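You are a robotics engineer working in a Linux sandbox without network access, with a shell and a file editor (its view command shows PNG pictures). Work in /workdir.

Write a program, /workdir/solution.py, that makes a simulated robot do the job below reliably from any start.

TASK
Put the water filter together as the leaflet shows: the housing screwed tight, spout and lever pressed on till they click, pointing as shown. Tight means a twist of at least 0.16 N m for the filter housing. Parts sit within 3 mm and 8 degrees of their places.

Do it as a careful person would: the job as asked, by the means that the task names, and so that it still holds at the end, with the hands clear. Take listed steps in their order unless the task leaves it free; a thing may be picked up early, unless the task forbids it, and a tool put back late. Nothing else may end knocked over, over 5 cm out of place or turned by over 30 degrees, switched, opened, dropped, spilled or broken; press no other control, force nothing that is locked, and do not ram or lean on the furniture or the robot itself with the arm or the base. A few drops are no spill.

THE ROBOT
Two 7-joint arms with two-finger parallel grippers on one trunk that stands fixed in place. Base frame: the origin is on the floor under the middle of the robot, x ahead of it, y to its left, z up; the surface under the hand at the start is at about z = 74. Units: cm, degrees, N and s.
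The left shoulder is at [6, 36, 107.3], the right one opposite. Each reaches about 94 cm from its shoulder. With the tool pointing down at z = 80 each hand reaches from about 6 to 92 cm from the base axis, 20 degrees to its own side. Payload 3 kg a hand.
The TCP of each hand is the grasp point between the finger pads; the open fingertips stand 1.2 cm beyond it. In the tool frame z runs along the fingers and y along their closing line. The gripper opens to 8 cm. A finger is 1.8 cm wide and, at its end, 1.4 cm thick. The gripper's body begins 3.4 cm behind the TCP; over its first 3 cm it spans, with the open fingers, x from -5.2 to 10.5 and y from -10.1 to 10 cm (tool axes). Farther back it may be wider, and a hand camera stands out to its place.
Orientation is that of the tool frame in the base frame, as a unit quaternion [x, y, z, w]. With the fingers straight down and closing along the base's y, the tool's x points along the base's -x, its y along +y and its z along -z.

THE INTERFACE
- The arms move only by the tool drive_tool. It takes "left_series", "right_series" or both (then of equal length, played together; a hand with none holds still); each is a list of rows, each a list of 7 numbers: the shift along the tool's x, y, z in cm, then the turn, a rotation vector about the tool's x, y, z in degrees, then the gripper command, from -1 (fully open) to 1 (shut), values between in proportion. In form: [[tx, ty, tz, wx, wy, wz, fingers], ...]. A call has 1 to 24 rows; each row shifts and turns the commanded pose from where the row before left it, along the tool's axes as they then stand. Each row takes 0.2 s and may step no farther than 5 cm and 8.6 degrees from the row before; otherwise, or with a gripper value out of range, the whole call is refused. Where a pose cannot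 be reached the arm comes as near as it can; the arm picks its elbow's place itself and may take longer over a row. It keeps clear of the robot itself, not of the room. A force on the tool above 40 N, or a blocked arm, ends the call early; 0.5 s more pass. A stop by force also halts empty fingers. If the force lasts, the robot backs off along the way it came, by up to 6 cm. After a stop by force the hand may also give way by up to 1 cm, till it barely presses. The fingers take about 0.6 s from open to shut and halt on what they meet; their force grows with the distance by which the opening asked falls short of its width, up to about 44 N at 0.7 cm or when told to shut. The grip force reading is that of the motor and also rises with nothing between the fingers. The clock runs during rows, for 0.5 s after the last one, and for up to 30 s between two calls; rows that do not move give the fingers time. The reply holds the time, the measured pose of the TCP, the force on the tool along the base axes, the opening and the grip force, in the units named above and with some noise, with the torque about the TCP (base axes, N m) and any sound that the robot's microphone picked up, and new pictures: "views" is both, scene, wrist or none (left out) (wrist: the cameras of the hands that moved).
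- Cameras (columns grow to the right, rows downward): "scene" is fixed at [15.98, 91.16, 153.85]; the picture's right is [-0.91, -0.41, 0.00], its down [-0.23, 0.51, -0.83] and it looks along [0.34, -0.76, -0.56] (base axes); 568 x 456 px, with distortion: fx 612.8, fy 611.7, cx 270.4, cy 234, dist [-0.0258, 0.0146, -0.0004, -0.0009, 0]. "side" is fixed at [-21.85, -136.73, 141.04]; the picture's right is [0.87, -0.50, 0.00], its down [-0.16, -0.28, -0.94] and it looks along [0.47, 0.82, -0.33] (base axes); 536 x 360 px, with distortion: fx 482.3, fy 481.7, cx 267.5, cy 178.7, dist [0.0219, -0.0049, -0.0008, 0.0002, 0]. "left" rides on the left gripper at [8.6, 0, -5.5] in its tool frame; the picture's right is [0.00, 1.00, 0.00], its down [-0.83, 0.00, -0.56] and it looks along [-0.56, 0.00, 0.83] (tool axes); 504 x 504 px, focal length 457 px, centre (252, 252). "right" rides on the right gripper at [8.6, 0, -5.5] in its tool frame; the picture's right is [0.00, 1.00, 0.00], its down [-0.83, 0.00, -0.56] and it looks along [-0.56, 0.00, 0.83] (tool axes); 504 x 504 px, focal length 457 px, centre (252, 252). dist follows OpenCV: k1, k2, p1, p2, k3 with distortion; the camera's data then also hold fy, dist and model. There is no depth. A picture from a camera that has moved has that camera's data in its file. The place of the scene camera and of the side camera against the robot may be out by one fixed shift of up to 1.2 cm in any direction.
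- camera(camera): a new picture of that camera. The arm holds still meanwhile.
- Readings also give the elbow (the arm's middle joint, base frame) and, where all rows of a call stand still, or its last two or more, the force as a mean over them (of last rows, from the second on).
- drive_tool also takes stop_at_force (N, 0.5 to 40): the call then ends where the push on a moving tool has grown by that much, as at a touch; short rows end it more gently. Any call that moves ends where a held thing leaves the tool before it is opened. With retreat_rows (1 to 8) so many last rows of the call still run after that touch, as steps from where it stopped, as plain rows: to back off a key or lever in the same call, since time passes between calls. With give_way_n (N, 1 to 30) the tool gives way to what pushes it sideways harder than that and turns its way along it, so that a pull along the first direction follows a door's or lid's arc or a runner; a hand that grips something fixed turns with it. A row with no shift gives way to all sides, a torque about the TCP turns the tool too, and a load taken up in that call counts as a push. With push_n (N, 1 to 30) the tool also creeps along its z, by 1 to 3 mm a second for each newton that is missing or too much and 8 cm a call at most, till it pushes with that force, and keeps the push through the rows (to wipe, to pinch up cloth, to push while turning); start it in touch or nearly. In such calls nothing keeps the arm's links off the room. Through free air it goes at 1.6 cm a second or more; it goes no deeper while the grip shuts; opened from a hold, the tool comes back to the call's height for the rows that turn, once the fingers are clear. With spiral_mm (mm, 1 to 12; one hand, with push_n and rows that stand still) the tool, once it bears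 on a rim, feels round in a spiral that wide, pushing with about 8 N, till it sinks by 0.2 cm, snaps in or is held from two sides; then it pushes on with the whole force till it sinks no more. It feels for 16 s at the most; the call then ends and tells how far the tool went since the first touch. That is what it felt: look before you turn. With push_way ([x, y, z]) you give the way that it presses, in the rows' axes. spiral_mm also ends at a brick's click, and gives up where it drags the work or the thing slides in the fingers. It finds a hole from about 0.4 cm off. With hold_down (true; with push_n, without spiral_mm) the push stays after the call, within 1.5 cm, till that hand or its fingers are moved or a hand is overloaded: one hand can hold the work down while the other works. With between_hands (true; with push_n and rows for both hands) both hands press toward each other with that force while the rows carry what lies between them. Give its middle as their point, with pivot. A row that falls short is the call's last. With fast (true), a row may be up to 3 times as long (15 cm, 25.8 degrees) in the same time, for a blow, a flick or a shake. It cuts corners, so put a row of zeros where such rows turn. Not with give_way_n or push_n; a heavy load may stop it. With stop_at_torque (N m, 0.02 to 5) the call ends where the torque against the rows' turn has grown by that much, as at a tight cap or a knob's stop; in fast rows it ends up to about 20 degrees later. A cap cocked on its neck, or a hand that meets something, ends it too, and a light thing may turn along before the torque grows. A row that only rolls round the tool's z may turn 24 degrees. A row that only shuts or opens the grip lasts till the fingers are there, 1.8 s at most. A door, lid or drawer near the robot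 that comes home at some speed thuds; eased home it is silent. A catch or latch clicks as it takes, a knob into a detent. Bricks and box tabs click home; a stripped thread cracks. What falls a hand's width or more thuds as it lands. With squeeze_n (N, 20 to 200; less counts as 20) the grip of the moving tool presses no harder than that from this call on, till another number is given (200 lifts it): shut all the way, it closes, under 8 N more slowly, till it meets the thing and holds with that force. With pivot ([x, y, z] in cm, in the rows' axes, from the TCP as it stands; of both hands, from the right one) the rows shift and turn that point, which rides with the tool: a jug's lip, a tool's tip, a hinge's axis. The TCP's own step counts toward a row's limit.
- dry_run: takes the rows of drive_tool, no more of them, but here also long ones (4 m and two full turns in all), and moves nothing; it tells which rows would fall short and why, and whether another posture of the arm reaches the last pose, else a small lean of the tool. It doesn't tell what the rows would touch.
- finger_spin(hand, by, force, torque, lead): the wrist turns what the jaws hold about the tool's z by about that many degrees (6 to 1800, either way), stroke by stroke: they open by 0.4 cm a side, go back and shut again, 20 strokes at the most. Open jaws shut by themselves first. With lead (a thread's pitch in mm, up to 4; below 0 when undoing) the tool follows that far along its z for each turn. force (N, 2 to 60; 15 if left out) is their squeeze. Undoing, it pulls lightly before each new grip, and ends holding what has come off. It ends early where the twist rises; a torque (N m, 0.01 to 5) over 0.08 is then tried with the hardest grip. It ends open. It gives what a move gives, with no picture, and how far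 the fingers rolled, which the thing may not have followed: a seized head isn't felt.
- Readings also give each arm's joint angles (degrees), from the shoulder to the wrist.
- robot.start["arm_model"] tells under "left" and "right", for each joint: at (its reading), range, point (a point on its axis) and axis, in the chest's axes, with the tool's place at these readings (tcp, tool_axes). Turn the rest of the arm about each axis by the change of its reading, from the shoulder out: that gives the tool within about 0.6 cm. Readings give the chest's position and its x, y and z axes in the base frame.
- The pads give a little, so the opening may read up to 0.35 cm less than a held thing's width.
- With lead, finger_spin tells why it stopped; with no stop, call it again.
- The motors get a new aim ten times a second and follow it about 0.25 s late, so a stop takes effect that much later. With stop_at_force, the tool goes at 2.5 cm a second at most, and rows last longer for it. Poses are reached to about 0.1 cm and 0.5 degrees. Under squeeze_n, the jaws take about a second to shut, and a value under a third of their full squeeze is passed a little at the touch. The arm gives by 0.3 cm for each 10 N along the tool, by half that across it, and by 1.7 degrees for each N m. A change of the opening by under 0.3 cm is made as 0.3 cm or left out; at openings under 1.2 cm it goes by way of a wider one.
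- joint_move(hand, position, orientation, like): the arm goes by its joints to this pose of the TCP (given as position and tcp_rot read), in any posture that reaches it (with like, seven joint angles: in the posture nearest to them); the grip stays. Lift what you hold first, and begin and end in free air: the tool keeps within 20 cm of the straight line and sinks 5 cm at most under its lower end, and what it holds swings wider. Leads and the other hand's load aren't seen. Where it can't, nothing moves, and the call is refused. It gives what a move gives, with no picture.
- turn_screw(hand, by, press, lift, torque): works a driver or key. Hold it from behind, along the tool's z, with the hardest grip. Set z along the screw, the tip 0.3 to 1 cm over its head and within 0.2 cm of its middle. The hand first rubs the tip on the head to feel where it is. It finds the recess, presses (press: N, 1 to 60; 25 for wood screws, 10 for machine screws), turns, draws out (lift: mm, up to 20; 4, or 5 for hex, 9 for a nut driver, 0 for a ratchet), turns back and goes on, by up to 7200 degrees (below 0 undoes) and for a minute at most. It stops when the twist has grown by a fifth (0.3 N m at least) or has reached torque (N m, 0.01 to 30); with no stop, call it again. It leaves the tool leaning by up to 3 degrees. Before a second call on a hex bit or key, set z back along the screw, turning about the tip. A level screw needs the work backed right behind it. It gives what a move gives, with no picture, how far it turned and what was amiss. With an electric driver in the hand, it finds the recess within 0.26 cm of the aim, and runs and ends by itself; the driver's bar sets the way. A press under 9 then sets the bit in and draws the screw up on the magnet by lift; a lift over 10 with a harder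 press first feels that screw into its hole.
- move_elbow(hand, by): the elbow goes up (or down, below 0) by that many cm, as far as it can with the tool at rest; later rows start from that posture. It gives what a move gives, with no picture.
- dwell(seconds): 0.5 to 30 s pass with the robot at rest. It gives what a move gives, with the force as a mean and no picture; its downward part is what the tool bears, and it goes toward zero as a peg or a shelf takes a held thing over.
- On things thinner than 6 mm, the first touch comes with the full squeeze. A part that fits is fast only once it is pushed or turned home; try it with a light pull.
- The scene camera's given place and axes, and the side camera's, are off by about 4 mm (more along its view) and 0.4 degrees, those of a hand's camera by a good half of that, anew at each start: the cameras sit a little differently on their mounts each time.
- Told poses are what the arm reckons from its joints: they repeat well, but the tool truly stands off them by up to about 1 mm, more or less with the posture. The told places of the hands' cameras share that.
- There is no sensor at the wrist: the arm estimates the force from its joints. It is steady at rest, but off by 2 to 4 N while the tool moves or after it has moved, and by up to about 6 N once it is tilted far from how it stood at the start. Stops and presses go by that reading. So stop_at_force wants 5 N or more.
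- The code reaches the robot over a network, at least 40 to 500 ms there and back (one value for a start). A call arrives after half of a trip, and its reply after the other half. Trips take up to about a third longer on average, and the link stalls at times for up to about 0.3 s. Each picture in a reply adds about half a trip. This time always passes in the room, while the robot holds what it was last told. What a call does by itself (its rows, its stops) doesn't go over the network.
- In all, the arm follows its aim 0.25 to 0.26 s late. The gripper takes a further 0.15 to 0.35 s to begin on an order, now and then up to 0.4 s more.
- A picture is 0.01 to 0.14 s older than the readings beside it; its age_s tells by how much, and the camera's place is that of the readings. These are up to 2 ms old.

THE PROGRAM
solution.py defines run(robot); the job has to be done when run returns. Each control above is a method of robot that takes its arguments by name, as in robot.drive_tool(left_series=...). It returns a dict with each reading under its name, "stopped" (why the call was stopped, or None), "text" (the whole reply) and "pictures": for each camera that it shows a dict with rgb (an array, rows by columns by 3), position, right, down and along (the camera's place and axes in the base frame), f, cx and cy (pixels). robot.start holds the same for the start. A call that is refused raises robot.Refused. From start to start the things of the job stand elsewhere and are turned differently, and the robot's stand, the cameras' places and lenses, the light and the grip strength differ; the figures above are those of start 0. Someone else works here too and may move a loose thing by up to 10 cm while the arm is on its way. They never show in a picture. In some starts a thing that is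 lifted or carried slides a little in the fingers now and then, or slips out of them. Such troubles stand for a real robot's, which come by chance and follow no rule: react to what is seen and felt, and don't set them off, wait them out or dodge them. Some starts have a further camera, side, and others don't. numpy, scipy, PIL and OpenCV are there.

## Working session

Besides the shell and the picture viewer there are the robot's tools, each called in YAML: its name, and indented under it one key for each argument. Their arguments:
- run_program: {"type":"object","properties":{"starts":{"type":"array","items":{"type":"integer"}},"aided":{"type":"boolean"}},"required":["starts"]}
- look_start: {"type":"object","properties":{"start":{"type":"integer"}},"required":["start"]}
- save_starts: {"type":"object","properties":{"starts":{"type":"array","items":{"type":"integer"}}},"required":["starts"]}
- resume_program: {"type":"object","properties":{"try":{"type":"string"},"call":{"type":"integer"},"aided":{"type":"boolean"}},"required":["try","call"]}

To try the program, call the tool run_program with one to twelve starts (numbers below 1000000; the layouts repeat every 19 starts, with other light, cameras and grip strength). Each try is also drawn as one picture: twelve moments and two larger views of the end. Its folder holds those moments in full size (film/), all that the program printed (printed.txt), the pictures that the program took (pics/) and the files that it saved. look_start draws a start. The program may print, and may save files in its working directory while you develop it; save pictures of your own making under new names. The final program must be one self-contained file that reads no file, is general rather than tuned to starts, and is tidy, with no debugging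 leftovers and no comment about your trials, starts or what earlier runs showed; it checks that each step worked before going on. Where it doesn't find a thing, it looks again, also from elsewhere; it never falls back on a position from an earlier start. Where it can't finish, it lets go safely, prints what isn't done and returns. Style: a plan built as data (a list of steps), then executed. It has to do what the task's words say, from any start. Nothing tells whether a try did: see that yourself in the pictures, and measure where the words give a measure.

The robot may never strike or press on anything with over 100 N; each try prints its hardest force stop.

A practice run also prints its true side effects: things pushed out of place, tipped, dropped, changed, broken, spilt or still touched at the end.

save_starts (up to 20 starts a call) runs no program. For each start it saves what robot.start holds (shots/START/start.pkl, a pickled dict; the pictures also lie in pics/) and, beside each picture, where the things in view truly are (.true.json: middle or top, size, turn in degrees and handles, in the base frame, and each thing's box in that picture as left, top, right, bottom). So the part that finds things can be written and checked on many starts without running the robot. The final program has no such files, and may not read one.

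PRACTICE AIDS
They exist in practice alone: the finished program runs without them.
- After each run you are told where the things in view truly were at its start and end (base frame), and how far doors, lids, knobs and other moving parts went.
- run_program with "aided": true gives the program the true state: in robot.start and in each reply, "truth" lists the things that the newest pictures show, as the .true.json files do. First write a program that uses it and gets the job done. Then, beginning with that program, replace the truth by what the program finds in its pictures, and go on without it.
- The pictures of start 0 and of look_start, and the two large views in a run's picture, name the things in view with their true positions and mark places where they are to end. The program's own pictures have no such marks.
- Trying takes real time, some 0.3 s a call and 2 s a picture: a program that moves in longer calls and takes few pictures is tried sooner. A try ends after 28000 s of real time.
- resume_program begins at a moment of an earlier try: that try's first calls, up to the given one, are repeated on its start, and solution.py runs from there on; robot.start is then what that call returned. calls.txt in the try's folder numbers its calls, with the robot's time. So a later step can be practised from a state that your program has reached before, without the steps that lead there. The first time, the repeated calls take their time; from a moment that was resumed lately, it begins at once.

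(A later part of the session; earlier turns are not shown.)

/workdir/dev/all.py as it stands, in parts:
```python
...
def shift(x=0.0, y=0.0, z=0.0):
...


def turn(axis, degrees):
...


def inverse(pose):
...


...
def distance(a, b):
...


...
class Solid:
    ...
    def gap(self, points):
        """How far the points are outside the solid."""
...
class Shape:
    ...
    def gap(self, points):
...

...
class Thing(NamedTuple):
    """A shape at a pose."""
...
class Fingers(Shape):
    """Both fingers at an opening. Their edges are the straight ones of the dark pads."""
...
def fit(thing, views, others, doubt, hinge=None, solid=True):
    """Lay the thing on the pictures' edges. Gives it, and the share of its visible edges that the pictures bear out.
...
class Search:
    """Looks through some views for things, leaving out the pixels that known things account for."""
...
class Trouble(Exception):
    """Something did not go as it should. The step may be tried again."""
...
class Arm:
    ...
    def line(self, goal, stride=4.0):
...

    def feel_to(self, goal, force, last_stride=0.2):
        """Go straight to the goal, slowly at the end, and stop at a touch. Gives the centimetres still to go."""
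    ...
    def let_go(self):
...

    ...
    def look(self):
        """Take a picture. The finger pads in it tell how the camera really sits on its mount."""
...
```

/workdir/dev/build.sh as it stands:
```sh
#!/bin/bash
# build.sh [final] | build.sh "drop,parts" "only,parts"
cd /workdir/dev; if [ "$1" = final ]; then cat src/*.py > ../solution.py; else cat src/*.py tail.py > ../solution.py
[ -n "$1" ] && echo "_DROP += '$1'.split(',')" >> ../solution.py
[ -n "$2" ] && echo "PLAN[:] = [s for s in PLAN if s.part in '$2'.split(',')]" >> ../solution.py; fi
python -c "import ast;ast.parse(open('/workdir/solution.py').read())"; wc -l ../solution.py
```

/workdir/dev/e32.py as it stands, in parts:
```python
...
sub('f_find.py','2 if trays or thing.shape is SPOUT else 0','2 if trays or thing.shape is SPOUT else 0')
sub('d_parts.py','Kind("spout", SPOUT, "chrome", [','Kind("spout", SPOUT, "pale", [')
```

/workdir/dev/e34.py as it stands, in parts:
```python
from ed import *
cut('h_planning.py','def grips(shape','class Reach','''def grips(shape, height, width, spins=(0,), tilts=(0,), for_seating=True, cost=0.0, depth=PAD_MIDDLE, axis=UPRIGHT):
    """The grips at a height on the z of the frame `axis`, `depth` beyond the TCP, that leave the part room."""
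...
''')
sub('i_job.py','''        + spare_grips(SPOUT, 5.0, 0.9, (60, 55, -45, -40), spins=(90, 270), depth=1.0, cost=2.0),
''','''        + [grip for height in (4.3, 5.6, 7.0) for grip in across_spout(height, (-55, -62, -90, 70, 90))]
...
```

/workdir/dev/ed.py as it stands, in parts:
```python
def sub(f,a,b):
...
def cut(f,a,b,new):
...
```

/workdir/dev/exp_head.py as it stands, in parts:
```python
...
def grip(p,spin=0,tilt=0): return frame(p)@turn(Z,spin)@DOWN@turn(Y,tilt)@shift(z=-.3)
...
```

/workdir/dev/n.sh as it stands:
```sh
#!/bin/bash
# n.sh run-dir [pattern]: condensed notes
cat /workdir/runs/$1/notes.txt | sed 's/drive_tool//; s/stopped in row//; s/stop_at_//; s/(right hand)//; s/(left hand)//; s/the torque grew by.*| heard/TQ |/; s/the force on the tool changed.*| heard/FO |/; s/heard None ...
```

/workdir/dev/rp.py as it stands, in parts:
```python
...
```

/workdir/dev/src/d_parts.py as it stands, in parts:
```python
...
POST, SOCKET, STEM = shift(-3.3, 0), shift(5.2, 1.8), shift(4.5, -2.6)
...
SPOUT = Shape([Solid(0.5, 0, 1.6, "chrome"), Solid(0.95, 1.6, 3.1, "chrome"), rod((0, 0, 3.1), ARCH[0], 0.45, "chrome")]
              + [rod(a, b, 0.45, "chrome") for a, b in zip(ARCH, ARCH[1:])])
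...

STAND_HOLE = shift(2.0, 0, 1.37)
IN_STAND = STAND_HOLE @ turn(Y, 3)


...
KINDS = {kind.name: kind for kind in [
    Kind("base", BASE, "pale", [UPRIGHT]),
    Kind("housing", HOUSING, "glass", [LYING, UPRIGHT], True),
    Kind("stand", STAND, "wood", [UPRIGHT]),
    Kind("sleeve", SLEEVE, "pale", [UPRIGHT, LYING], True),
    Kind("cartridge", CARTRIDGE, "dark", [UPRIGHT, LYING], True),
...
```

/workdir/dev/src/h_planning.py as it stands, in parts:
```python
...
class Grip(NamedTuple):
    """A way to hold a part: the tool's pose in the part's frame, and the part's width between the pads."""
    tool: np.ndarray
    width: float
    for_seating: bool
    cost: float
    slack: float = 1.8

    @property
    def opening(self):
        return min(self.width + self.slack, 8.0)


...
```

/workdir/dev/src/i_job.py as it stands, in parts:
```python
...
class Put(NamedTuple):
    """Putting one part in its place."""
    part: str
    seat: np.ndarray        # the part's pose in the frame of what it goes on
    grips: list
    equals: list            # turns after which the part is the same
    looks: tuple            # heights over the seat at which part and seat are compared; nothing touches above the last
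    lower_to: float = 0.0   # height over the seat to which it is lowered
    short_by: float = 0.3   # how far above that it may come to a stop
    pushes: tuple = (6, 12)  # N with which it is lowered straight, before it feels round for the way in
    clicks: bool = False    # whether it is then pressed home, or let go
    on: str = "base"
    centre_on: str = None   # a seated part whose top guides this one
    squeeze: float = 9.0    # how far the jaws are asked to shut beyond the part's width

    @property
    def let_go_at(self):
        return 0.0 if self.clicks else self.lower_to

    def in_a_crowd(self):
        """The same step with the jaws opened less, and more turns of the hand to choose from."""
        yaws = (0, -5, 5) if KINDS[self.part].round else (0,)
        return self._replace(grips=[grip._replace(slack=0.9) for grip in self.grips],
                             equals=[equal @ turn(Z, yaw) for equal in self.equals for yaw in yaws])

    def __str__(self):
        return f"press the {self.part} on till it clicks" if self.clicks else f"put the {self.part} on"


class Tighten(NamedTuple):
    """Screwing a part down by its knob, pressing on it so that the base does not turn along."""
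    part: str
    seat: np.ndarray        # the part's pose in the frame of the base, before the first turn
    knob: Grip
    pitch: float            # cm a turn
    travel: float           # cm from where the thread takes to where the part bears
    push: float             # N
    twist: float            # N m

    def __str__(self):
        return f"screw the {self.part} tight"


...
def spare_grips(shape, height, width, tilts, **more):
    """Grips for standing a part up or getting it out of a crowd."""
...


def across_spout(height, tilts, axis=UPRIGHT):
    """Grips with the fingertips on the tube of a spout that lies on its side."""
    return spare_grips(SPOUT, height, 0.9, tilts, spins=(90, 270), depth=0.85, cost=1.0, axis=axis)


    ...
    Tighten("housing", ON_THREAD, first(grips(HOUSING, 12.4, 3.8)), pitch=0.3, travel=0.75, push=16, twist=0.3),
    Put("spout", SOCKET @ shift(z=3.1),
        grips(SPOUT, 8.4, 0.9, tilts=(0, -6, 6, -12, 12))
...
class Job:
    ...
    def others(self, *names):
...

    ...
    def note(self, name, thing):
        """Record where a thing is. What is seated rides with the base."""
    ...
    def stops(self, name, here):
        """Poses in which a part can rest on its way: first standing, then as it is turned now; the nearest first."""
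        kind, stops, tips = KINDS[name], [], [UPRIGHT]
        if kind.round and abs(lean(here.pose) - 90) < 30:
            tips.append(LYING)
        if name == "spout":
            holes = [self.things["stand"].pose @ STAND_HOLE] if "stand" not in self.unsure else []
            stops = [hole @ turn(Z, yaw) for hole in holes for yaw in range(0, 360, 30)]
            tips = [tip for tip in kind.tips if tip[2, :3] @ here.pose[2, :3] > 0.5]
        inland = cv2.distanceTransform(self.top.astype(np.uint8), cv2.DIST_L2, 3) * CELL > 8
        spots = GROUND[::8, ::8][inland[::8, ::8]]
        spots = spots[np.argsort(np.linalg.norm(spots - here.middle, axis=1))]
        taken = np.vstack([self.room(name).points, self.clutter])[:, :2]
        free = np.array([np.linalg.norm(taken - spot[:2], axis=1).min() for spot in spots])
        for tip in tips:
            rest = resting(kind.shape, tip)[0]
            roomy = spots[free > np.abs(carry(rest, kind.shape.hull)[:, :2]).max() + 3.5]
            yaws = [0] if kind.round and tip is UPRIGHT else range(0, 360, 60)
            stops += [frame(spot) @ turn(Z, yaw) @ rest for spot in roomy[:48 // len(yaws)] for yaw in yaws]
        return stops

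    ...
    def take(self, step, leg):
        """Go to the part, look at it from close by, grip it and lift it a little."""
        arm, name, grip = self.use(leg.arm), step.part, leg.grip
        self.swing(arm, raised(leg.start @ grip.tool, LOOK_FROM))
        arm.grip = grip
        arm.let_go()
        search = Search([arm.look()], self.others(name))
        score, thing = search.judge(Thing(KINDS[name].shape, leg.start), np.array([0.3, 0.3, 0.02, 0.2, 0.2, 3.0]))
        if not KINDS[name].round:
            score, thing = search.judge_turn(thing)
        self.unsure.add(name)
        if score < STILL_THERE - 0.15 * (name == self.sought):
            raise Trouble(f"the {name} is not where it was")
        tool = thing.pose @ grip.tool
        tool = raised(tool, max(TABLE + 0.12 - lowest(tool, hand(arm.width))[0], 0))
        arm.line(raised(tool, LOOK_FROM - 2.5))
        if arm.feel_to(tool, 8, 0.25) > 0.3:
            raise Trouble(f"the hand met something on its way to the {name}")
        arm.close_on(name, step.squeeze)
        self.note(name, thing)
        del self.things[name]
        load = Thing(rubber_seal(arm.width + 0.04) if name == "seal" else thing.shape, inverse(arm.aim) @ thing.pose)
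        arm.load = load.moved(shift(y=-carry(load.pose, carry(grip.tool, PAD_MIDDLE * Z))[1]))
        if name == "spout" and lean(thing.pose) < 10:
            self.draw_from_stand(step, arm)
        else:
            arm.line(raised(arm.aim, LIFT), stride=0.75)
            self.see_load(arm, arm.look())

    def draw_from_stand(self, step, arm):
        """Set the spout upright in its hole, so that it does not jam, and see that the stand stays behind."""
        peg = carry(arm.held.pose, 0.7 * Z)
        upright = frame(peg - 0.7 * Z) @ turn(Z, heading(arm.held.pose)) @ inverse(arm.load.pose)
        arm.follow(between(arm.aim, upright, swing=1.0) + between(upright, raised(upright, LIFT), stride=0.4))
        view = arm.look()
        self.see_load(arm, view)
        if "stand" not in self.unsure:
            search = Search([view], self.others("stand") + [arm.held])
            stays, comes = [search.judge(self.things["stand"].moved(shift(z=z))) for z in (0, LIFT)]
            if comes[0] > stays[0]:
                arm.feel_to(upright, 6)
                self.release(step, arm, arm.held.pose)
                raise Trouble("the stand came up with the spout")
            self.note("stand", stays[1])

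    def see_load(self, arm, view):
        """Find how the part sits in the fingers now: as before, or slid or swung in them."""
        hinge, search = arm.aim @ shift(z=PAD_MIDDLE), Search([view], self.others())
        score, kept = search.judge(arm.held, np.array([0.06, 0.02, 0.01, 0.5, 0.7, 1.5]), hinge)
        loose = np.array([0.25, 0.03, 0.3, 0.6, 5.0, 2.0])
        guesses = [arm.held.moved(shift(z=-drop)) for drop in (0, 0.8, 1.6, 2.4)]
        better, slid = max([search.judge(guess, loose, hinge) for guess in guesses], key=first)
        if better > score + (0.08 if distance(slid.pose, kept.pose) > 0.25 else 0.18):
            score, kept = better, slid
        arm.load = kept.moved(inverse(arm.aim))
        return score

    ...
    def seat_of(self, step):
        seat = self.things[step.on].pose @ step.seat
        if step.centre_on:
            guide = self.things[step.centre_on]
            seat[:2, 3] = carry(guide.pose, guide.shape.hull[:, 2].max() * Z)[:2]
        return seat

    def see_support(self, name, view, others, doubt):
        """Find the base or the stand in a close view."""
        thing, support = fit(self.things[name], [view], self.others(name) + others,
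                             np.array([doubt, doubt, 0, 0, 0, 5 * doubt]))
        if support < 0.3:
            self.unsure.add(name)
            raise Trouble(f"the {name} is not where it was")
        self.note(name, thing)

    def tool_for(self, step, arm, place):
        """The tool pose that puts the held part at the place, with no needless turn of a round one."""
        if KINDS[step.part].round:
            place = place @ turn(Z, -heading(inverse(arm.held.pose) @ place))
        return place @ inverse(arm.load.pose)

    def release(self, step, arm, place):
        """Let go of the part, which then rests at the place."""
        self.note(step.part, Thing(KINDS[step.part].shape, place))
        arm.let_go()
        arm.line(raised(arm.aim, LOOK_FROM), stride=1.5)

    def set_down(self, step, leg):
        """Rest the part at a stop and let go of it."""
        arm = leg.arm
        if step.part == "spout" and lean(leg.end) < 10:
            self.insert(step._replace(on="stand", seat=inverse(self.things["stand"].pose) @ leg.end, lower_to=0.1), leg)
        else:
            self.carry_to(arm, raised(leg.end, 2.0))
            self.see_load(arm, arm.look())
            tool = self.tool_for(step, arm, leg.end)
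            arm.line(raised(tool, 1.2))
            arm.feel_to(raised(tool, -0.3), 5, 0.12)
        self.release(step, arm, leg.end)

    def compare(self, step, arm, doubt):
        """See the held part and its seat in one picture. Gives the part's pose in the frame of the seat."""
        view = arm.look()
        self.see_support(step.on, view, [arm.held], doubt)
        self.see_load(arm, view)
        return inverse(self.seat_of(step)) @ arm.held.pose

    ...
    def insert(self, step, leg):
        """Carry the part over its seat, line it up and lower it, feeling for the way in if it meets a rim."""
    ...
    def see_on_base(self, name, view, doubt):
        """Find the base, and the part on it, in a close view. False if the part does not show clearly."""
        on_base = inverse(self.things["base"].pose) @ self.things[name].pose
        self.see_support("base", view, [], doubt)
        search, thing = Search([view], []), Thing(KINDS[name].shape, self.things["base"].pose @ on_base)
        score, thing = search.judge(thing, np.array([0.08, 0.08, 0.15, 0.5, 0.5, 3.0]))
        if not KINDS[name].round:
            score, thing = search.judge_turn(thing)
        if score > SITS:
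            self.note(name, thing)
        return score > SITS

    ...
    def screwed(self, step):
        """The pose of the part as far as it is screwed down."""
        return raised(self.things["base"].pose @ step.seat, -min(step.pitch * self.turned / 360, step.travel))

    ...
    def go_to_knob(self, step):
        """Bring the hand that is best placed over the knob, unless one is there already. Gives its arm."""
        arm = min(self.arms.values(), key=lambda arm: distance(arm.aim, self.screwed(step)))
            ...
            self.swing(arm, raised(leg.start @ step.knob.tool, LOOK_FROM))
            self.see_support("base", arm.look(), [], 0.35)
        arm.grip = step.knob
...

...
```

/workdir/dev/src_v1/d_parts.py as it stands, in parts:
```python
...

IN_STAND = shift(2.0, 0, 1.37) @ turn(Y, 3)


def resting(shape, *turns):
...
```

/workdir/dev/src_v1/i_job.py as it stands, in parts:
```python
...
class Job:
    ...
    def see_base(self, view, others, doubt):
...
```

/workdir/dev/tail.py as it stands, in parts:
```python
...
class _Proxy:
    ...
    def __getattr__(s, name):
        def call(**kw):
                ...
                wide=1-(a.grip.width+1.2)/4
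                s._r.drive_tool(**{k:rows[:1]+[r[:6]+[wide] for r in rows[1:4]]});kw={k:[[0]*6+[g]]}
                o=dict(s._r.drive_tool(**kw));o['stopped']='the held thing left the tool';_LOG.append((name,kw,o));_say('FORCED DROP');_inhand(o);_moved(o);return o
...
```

```bash
cd /workdir/dev && ./n.sh 034_start85 'TAKE|TROUBLE|FORCED|MOVED|SLID|SET_|note lever|load|note stand|\*' 160 | head -64; echo; ./n.sh 034_start86 'TAKE|TROUBLE|FORCED|MOVED|SLID|SET_' 160 | head -50; cat r8.py
```

```text
 16   21.7   note stand [ 34.56 -10.22  75.35] h-104.0 l0.0 sup 0.41 score 1.23
 16   21.7   note lever [30.39 16.65 74.89] h175.6 l0.0 ERR [ 0.09  0.05 -0.01] Y 174.0 tilt 0 sup 0.62 score 1.23
 16   21.7 TAKE spout left tilt 0 worth 5.4
 26   61.6   load spout [ 33.56 -14.43  83.44] h-102.2 l0.5 ERR [ 0.16 -0.03  0.04] Y -104.0 tilt 0 sup 1.21 w 0.9 inhand [-0.01 -0.02  8.7 ]
 26   61.6   note stand [ 34.56 -10.19  75.35] h-104.0 l0.0 ERR [ 0.06 -0.09  0.05] Y -104.0 tilt 0 sup 0.24 score 0.89
 27   61.6 FORCED DROP
 27   61.6   SLID spout [-2.66 -2.88  5.45] tilt 6 z 81.5 w 0.0
 27   61.6 TROUBLE in seat a part slipped out of the left hand
 35   77.7   note stand [ 34.55 -10.48  75.35] h-103.9 l0.0 ERR [ 0.05 -0.38  0.05] Y -104.0 tilt 0 sup 0.61 score 1.42
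 35   77.7   note lever [30.41 16.44 74.89] h174.3 l0.0 ERR [ 0.11 -0.16 -0.01] Y 174.0 tilt 0 sup 0.78 score 1.55
 35   77.7 TAKE spout left tilt 0 worth 4.4
 44   97.0   SLID spout [ 0.25 -0.03 -0.39] tilt 3 z 83.8 w 0.9
 45   97.0   load spout [ 33.68 -14.79  83.73] h-101.4 l2.4 ERR [ 0.08 -0.09 -0.07] Y -101.0 tilt 3 sup 1.28 w 0.9 inhand [0.39 0.01 8.29]
 45   97.0   note stand [ 34.73 -10.36  75.34] h-103.5 l0.0 ERR [ 0.13 -0.26  0.04] Y -104.0 tilt 0 sup 0.19 score 0.86
 47  103.1   load spout [61.34  9.45 86.95] h9.2 l0.1 ERR [ 0.14  0.05 -0.05] Y 10.0 tilt 1 sup 0.92 w 0.9 inhand [0.4  0.02 8.29]
 50  106.7   load spout [61.41  9.63 85.04] h9.6 l0.1 ERR [ 0.11  0.03 -0.06] Y 10.0 tilt 1 sup 1.03 w 0.9 inhand [0.4  0.03 8.29]
 59  123.6    *  {'force': 26} |  16 : FO | snap z 85.88 F [-0.7, 0.1, 1.5] T [-0.16, 0.11, 0.07] w 0.9 j7 28.4 base [53.9, 7.4] 10.0 spout [7.7 1.8 9. ] y0 t0
 63  127.6 TAKE lever right tilt 20 worth 3.8
 72  147.2   note lever [30.38 16.54 74.89] h173.6 l0.0 ERR [ 0.08 -0.06 -0.01] Y 174.0 tilt 0 sup 0.50 score 1.21
 74  148.5   load lever [30.27 16.55 77.09] h174.2 l0.3 ERR [ 0.07 -0.05 -0.11] Y 174.0 tilt 0 sup 1.46 w 2.38 inhand [-0.46  0.01  1.57]
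 75  148.5 FORCED DROP
 75  148.5   SLID lever [-7.67 -1.33 11.01] tilt 180 z 74.9 w 0.0
 75  148.5 TROUBLE in seat a part slipped out of the right hand
 83  166.0   note stand [ 34.6  -10.23  75.34] h-104.2 l0.0 sup 0.64 score 1.57
 83  166.0   note lever [30.99 20.35 74.89] h-22.8 l0.0 ERR [ 0.09  0.15 -0.01] Y 159.0 tilt 180 sup 0.69 score 1.32
 83  166.0 TAKE lever left tilt 15 worth 3.9
 90  181.7   note lever [30.89 20.17 74.89] h-24.4 l0.1 ERR [-0.01 -0.03 -0.01] Y 159.0 tilt 180 sup 0.62 score 1.33
 92  183.2   load lever [30.89 20.24 77.15] h-24.2 l0.1 ERR [-0.01  0.04  0.05] Y 159.0 tilt 180 sup 1.50 w 2.38 inhand [-0.36  0.    1.61]
 94  189.5   load lever [59.15  3.65 81.81] h9.2 l0.3 ERR [0.05 0.05 0.01] Y -168.0 tilt 180 sup 1.54 w 2.38 inhand [-0.37  0.    1.61]
 97  193.3   load lever [59.23  3.58 79.67] h9.2 l0.1 ERR [ 0.03 -0.02 -0.03] Y -168.0 tilt 180 sup 1.43 w 2.38 inhand [-0.37  0.    1.62]
 99  197.3    *  {'force': 6} |  8 : FO  z 79.64 F [0.6, -0.2, 2.3] T [-0.11, -0.02, 0.09] w 2.38 j7 -19.1 base [53.9, 7.4] 10.0 lever [ 4.6 -3.7  4.9] y-178 t1
102  216.9    *  {'push_n': 8, 'spiral_mm': 3}  |  z 79.62 F [0.8, 4.1, 9.3] T [-0.17, 0.18, 0.09] w 2.38 j7 -19.8 base [53.9, 7.4] 10.0 lever [ 4.9 -3.7  4.9] 
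102  216.9 TROUBLE in seat the lever does not go down to its seat
105  220.9   load lever [59.2   3.42 81.67] h8.7 l0.2 ERR [-0.   -0.08 -0.03] Y -168.0 tilt 180 sup 1.58 w 2.38 inhand [-0.4   0.    1.62]
108  224.4   load lever [59.2   3.67 79.59] h9.2 l0.1 ERR [ 0.   -0.03 -0.01] Y -167.0 tilt 180 sup 1.51 w 2.38 inhand [-0.39  0.    1.63]
110  228.5    *  {'force': 6} |  8 : FO  z 79.61 F [2.2, -0.7, 3.0] T [-0.07, 0.06, 0.18] w 2.38 j7 -19.2 base [53.9, 7.4] 10.0 lever [ 4.6 -3.8  4.9] y-177 t18
113  248.1    *  {'push_n': 8, 'spiral_mm': 3}  |  z 79.59 F [1.8, 2.6, 9.8] T [-0.06, 0.04, 0.21] w 2.38 j7 -18.7 base [53.9, 7.4] 10.0 lever [ 5.  -3.7  4.9] 
113  248.1 TROUBLE in seat the lever does not go down to its seat
116  252.0   load lever [59.17  3.45 81.71] h8.4 l0.4 ERR [-0.03 -0.05 -0.09] Y -168.0 tilt 180 sup 1.61 w 2.38 inhand [-0.42  0.    1.63]
119  255.7   load lever [59.21  3.69 79.6 ] h9.4 l0.2 ERR [ 0.01 -0.01 -0.1 ] Y -167.0 tilt 179 sup 1.48 w 2.38 inhand [-0.41  0.    1.63]
121  259.8    *  {'force': 6} |  9 : FO  z 79.6 F [2.8, 1.9, 4.5] T [-0.35, 0.22, 0.18] w 2.38 j7 -18.6 base [53.9, 7.4] 10.0 lever [ 4.6 -3.8  4.9] y-177 t179
124  279.4    *  {'push_n': 8, 'spiral_mm': 3}  |  z 79.58 F [1.6, 3.2, 8.7] T [-0.2, -0.16, 0.15] w 2.38 j7 -19.1 base [53.9, 7.4] 10.0 lever [ 4.9 -3.7  4.9] 
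124  279.4 TROUBLE in seat the lever does not go down to its seat
127  283.7   load lever [59.17  3.44 81.64] h8.9 l0.1 ERR [-0.03 -0.06 -0.06] Y -168.0 tilt 180 sup 1.61 w 2.38 inhand [-0.45  0.01  1.63]
130  287.2   load lever [59.21  3.61 79.66] h9.5 l0.1 ERR [ 0.01 -0.09 -0.04] Y -167.0 tilt 180 sup 1.48 w 2.38 inhand [-0.43  0.    1.63]
132  291.4    *  {'force': 6} |  9 : FO  z 79.55 F [1.3, -1.2, 1.0] T [0.05, 0.1, 0.08] w 2.38 j7 -18.6 base [53.9, 7.4] 10.0 lever [ 4.6 -3.7  4.9] y-177 t180
135  310.8    *  {'push_n': 8, 'spiral_mm': 3}  |  z 79.55 F [4.2, 4.9, 8.3] T [-0.33, 0.26, 0.11] w 2.38 j7 -18.0 base [53.9, 7.4] 10.0 lever [ 4.6 -4.   4.9] 
135  310.8 TROUBLE in seat the lever does not go down to its seat
138  314.8   load lever [59.19  3.57 81.64] h8.1 l0.8 ERR [ 0.09 -0.13 -0.06] Y -168.0 tilt 180 sup 1.63 w 2.38 inhand [-0.47  0.    1.62]
141  318.2   load lever [59.21  3.61 79.63] h9.2 l0.0 ERR [ 0.01 -0.09 -0.07] Y -168.0 tilt 180 sup 1.56 w 2.38 inhand [-0.45  0.    1.62]
143  322.2    *  {'force': 6} |  9 : FO  z 79.54 F [1.8, 0.8, 2.9] T [-0.07, 0.11, 0.22] w 2.38 j7 -18.8 base [53.9, 7.4] 10.0 lever [ 4.6 -3.7  4.9] y-178 t180
146  341.6    *  {'push_n': 8, 'spiral_mm': 3}  |  z 79.52 F [3.1, 1.8, 8.1] T [-0.04, 0.02, 0.02] w 2.38 j7 -18.4 base [53.9, 7.4] 10.0 lever [ 4.5 -4.   4.9] 
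146  341.6 TROUBLE in seat the lever does not go down to its seat
149  345.4   load lever [59.09  3.58 81.72] h9.4 l0.2 ERR [ 0.09 -0.12 -0.08] Y -167.0 tilt 180 sup 1.58 w 2.38 inhand [-0.47  0.    1.61]
152  349.0   load lever [59.28  3.61 79.68] h9.3 l0.3 ERR [ 0.08 -0.09 -0.12] Y -167.0 tilt 179 sup 1.48 w 2.38 inhand [-0.46  0.    1.61]
154  353.1    *  {'force': 6} |  8 : FO  z 79.53 F [1.2, 0.5, 2.7] T [-0.18, 0.06, 0.25] w 2.38 j7 -18.9 base [53.9, 7.4] 10.0 lever [ 4.6 -3.7  4.9] y-178 t180
157  372.6    *  {'push_n': 8, 'spiral_mm': 3}  |  z 79.5 F [-0.3, 4.0, 9.3] T [-0.08, 0.05, 0.14] w 2.38 j7 -18.9 base [53.9, 7.4] 10.0 lever [ 5.  -3.8  4.9] 
157  372.6 TROUBLE in seat the lever does not go down to its seat
160  376.0   load lever [59.13  3.56 81.66] h10.0 l0.7 ERR [ 0.03 -0.14 -0.14] Y -167.0 tilt 180 sup 1.59 w 2.38 inhand [-0.48  0.    1.6 ]
163  379.7   load lever [59.27  3.58 79.66] h9.4 l0.3 ERR [ 0.07 -0.12 -0.14] Y -167.0 tilt 180 sup 1.45 w 2.38 inhand [-0.47  0.    1.6 ]
165  383.8    *  {'force': 6} |  9 : FO  z 79.52 F [3.4, -0.6, 2.8] T [-0.1, 0.17, 0.14] w 2.38 j7 -18.5 base [53.9, 7.4] 10.0 lever [ 4.6 -3.7  4.9] y-177 t179
168  403.5    *  {'push_n': 8, 'spiral_mm': 3}  |  z 79.49 F [4.3, 2.3, 8.5] T [-0.04, 0.06, 0.17] w 2.38 j7 -18.5 base [53.9, 7.4] 10.0 lever [ 4.5 -4.   4.9] 
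168  403.5 TROUBLE in seat the lever does not go down to its seat
168  403.5 TROUBLE in do the lever does not go down to its seat

 16   25.8 TAKE spout left tilt 0 worth 4.8
 27   67.4 FORCED DROP
 27   67.4   SLID spout [-2.74 -0.74  5.55] tilt 5 z 81.4 w 0.0
 27   67.4 TROUBLE in seat a part slipped out of the left hand
 35   85.3 TAKE spout left tilt 0 worth 3.8
 44  106.8   SLID spout [ 0.15 -0.06 -0.4 ] tilt 3 z 83.8 w 0.9
 63  140.2 TAKE lever left tilt 20 worth 5.1
 73  161.3 SET_DOWN
 74  161.3 FORCED DROP
 74  161.3   SLID lever [ 0.42 -6.39  2.45] tilt 0 z 74.9 w 0.0
 74  161.3 TROUBLE in set_down a part slipped out of the left hand
 82  182.5 TAKE lever right tilt 0 worth 5.2
 87  197.5   MOVED filter lever [-5.  -0.3  0. ] to [40.8, 3.9, 74.9] tilt 0 dyaw 9.0 hand 7
 88  200.6   MOVED filter lever [-4.7 -0.3  0. ] to [36.1, 3.6, 74.9] tilt 0 dyaw 7.0 hand 10
 89  202.6 TROUBLE in take the fingers closed to 0.0 cm, not on the lever
 97  216.3 TAKE lever left tilt 25 worth 3.5
105  235.7   SLID lever [ 0.23  0.12 -0.13] tilt 2 z 77.1 w 2.42
exec(open('/workdir/dev/rp.py').read())
ims=[]
for a in sys.argv[1:]:
    r,ks=a.split(':');V=views(r);print(r,list(V))
    for k in ks.split(','):
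        k=min(V,key=lambda j:abs(j-int(k)));im=np.ascontiguousarray(V[k].rgb[::-1,::-1]);cv2.putText(im,f'{r[-3:]}:{k}',(5,495),0,.7,(255,255,0),2);ims.append(im)
tile(ims,4)
```

```bash
cd /workdir/dev && python r8.py 034_start87:45,49,67,72,98,137 034_start85:82,89 >/dev/null; cat rp.py
```

```text
# replay helpers: views(run) gives View objects for all camera calls
exec(open('/workdir/dev/lib.py').read())
def load(run): return pickle.load(open(f'/workdir/runs/{run}/log.pkl','rb'))
class Done(BaseException): pass
class Replay:
    class Refused(Exception): pass
    def __init__(s,L,upto=None): s.L=L;s.k=0;s.start=L[0][2];s.upto=upto or len(L)-1
    def __getattr__(s,name):
        def call(**kw):
            s.k+=1
            if s.k>s.upto or s.L[s.k][0]!=name: raise Done((s.k,name))
            if isinstance(s.L[s.k][2],str): raise s.Refused(s.L[s.k][2])
            return s.L[s.k][2]
        return call
def views(run):
    L=load(run);R=Replay(L);A={h:Arm(R,h) for h in('left','right')};out={}
    for k,(n,kw,o) in enumerate(L):
        if isinstance(o,dict) and 'left_position' in o: last=o
        if n=='camera':
            a=A[kw['camera']];a.load=None;a.read(last);a.load=None if float(last[a.side+'_gripper_force'])<3 else 1;R.k=k-1;v=a.look();v.T={t.shape:t for t in trues([t for t in o.get('truth') or [] if 'centre' in t]).values()};v.tool=a.aim;v.o=last;v.h=a.side;v.w=a.width;out[k]=v
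    return out
```

View /workdir/dev/m1.png

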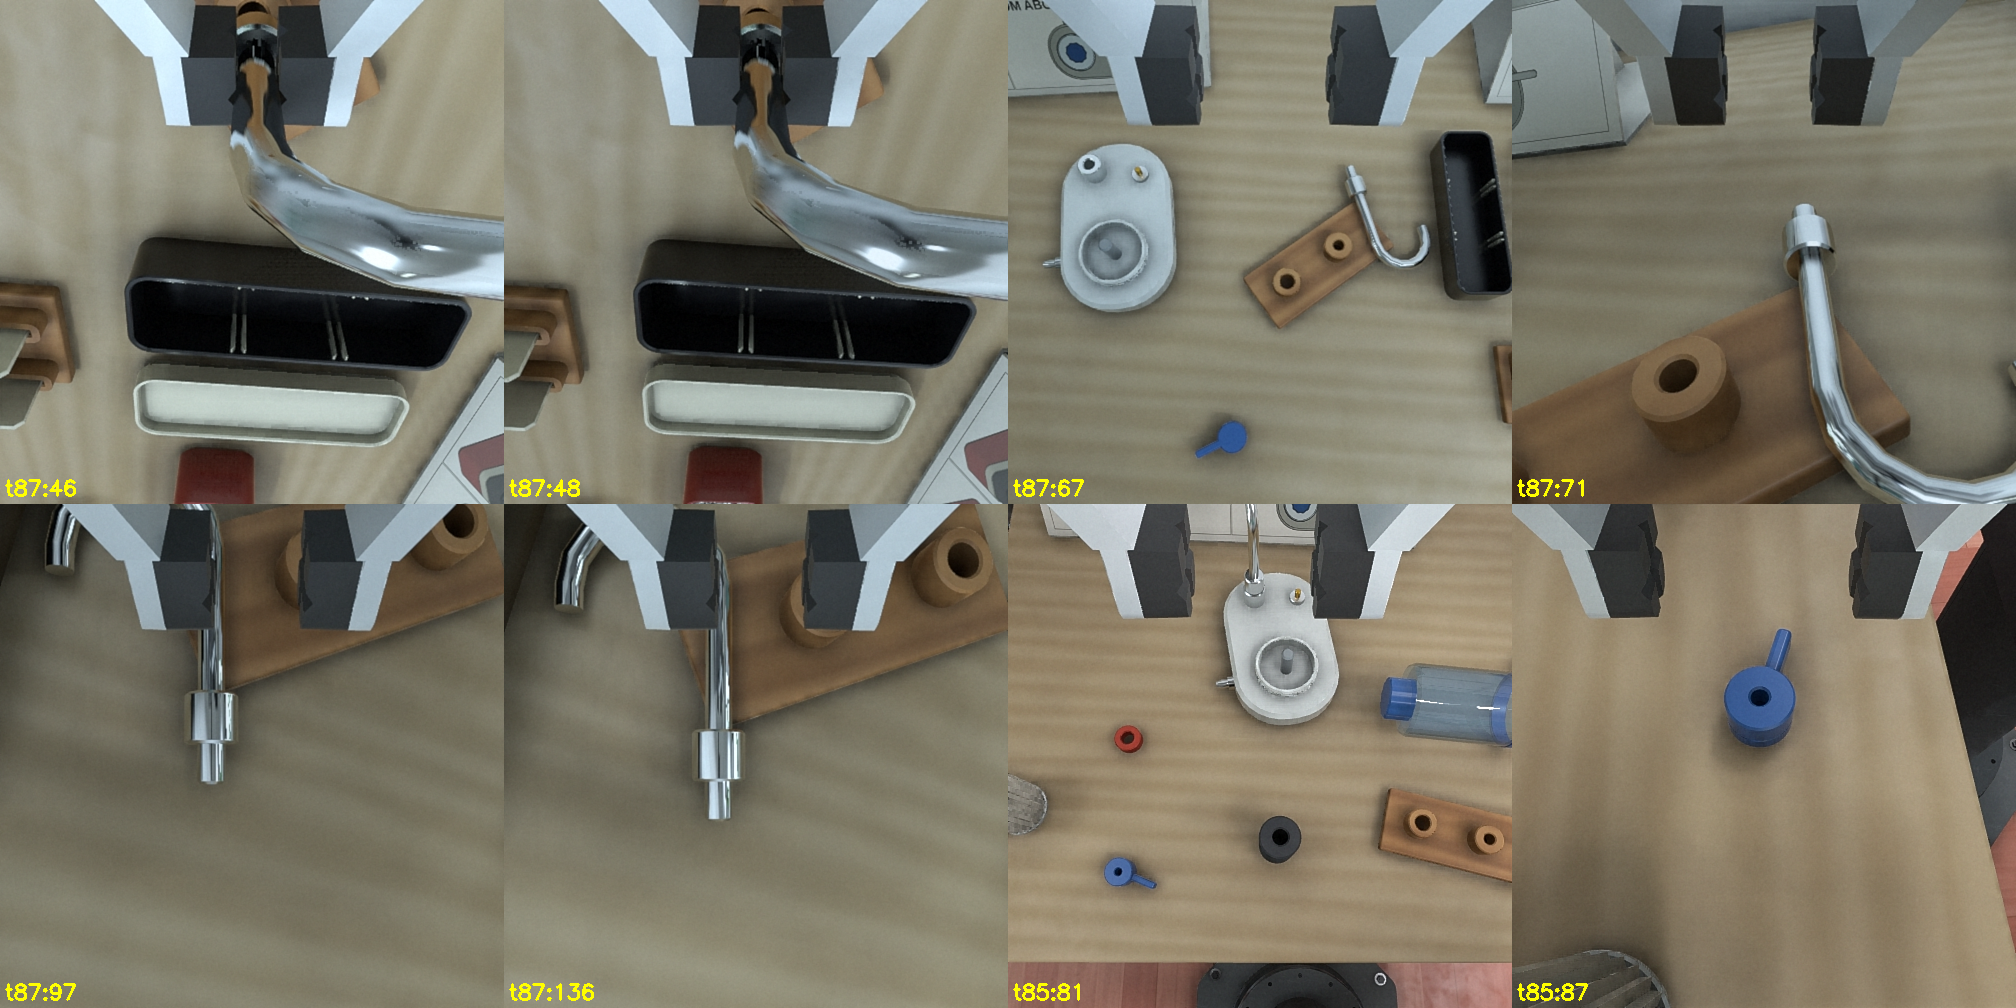

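```bash
cd /workdir/dev && cat > e35.py <<'EOF'
from ed import *
sub('d_parts.py','''STAND_HOLE = shift(2.0, 0, 1.37)
IN_STAND = STAND_HOLE @ turn(Y, 3)
''','''IN_STAND = shift(2.0, 0, 1.37) @ turn(Y, 3)
IN_SOCKET = SOCKET @ shift(z=3.1)
''')
sub('i_job.py','Put("spout", SOCKET @ shift(z=3.1),','Put("spout", IN_SOCKET,')
sub('i_job.py','''            holes = [self.things["stand"].pose @ STAND_HOLE] if "stand" not in self.unsure else []
            stops = [hole @ turn(Z, yaw) for hole in holes for yaw in range(0, 360, 30)]
''','''            stops = [self.things["base"].pose @ IN_SOCKET @ turn(Z, yaw) for yaw in range(-120, 141, 20)]
''')
sub('i_job.py','''            self.insert(step._replace(on="stand", seat=inverse(self.things["stand"].pose) @ leg.end, lower_to=0.1), leg)
''','''            self.insert(step._replace(seat=inverse(self.things["base"].pose) @ leg.end, short_by=0.8), leg)
''')
sub('i_job.py','''    on: str = "base"
''','')
sub('i_job.py',"the part's pose in the frame of what it goes on","the part's pose in the frame of the base")
sub('i_job.py','self.things[step.on].pose @ step.seat','self.things["base"].pose @ step.seat')
cut('i_job.py','    def see_support(','    def tool_for(','''    def see_base(self, view, doubt, *in_front):
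        """Find the base in a close view."""
        thing, support = fit(self.things["base"], [view], self.others("base") + list(in_front),
                             np.array([doubt, doubt, 0, 0, 0, 5 * doubt]))
        if support < 0.3:
            self.unsure.add("base")
            raise Trouble("the base is not where it was")
        self.note("base", thing)

''')
sub('i_job.py','self.see_support(step.on, view, [arm.held], doubt)','self.see_base(view, doubt, arm.held)')
sub('i_job.py','self.see_support("base", view, [], doubt)','self.see_base(view, doubt)')
sub('i_job.py','self.see_support("base", arm.look(), [], 0.35)','self.see_base(arm.look(), 0.35)')
sub('i_job.py','''        """Let go of the part, which then rests at the place."""
        self.note(step.part, Thing(KINDS[step.part].shape, place))
        arm.let_go()
''','''        """Let go of the part, which then rests at the place, and leave it: backward if it overhangs a finger."""
        self.note(step.part, Thing(KINDS[step.part].shape, place))
        arm.let_go()
        arm.line(arm.aim @ shift(z=-arm.grip.back_out), stride=1.0) if arm.grip.back_out else None
'''.replace("        arm.line(arm.aim @ shift(z=-arm.grip.back_out), stride=1.0) if arm.grip.back_out else None\n","        if arm.grip.back_out:\n            arm.line(arm.aim @ shift(z=-arm.grip.back_out), stride=1.0)\n"))
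sub('h_planning.py','''    slack: float = 1.8
''','''    slack: float = 1.8
    back_out: float = 0.0
''')
sub('i_job.py','''    return spare_grips(SPOUT, height, 0.9, tilts, spins=(90, 270), depth=0.85, cost=1.0, axis=axis)
''','''    found = spare_grips(SPOUT, height, 0.9, tilts, spins=(90, 270), depth=0.85, cost=1.0, axis=axis)
    return [grip._replace(back_out=2.5) for grip in found]
''')
sub('i_job.py','''        if arm.feel_to(tool, 8, 0.25) > 0.3:
            raise Trouble(f"the hand met something on its way to the {name}")
''','''        if arm.feel_to(tool, 8, 0.25) > (0.3 if grip.for_seating else 0.55):
            raise Trouble(f"the hand met something on its way to the {name}")
''')
sub('i_job.py','self.draw_from_stand(step, arm)','self.draw_out(step, arm)')
sub('i_job.py','def draw_from_stand','def draw_out')
sub('i_job.py','''        if "stand" not in self.unsure:
            search = Search([view], self.others("stand")''','''        if "stand" not in self.unsure and distance(self.things["stand"].pose, upright) < 4:
            search = Search([view], self.others("stand")''')
sub('i_job.py','''        if better > score + (0.08 if distance(slid.pose, kept.pose) > 0.25 else 0.18):
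''','''        pinched = Thing(Fingers(arm.width), arm.aim).gap(slid.skin).min() < 0.2
        if pinched and better > score + (0.08 if distance(slid.pose, kept.pose) > 0.25 else 0.18):
''')
EOF
python e35.py && grep -n "STAND_HOLE\|step.on\|see_support" src/*.py; python t4.py | grep -v '^ \[\|^41'; ./build.sh spout spout
```

```text
1.7 left False 0.9 [0.    0.751 5.999] 43 62 [62.465  3.381 77.1  ] 0 6
5.3 left True 1.8 [-0.   0.   8.7] 0 0 [62.465  3.381 77.1  ] 0 0
2.2 right False 1.8 [0.    0.799 7.291] 25 70 [57.731 -9.828 77.1  ] 0 3
4.9 left True 1.8 [-0.   0.   8.7] 0 0 [57.731 -9.828 77.1  ] 0 0
1886 ../solution.py
```

```bash
cd /workdir/dev && sed -i 's/{k:rows\[:1\]+\[r\[:6\]+\[wide\] for r in rows\[1:4\]\]}/{k:rows[:2]+[r[:6]+[wide] for r in rows[2:5]]}/' tail.py && grep -c 'rows\[2:5\]' tail.py && ./build.sh spout
```

```text
1
1885 ../solution.py
```

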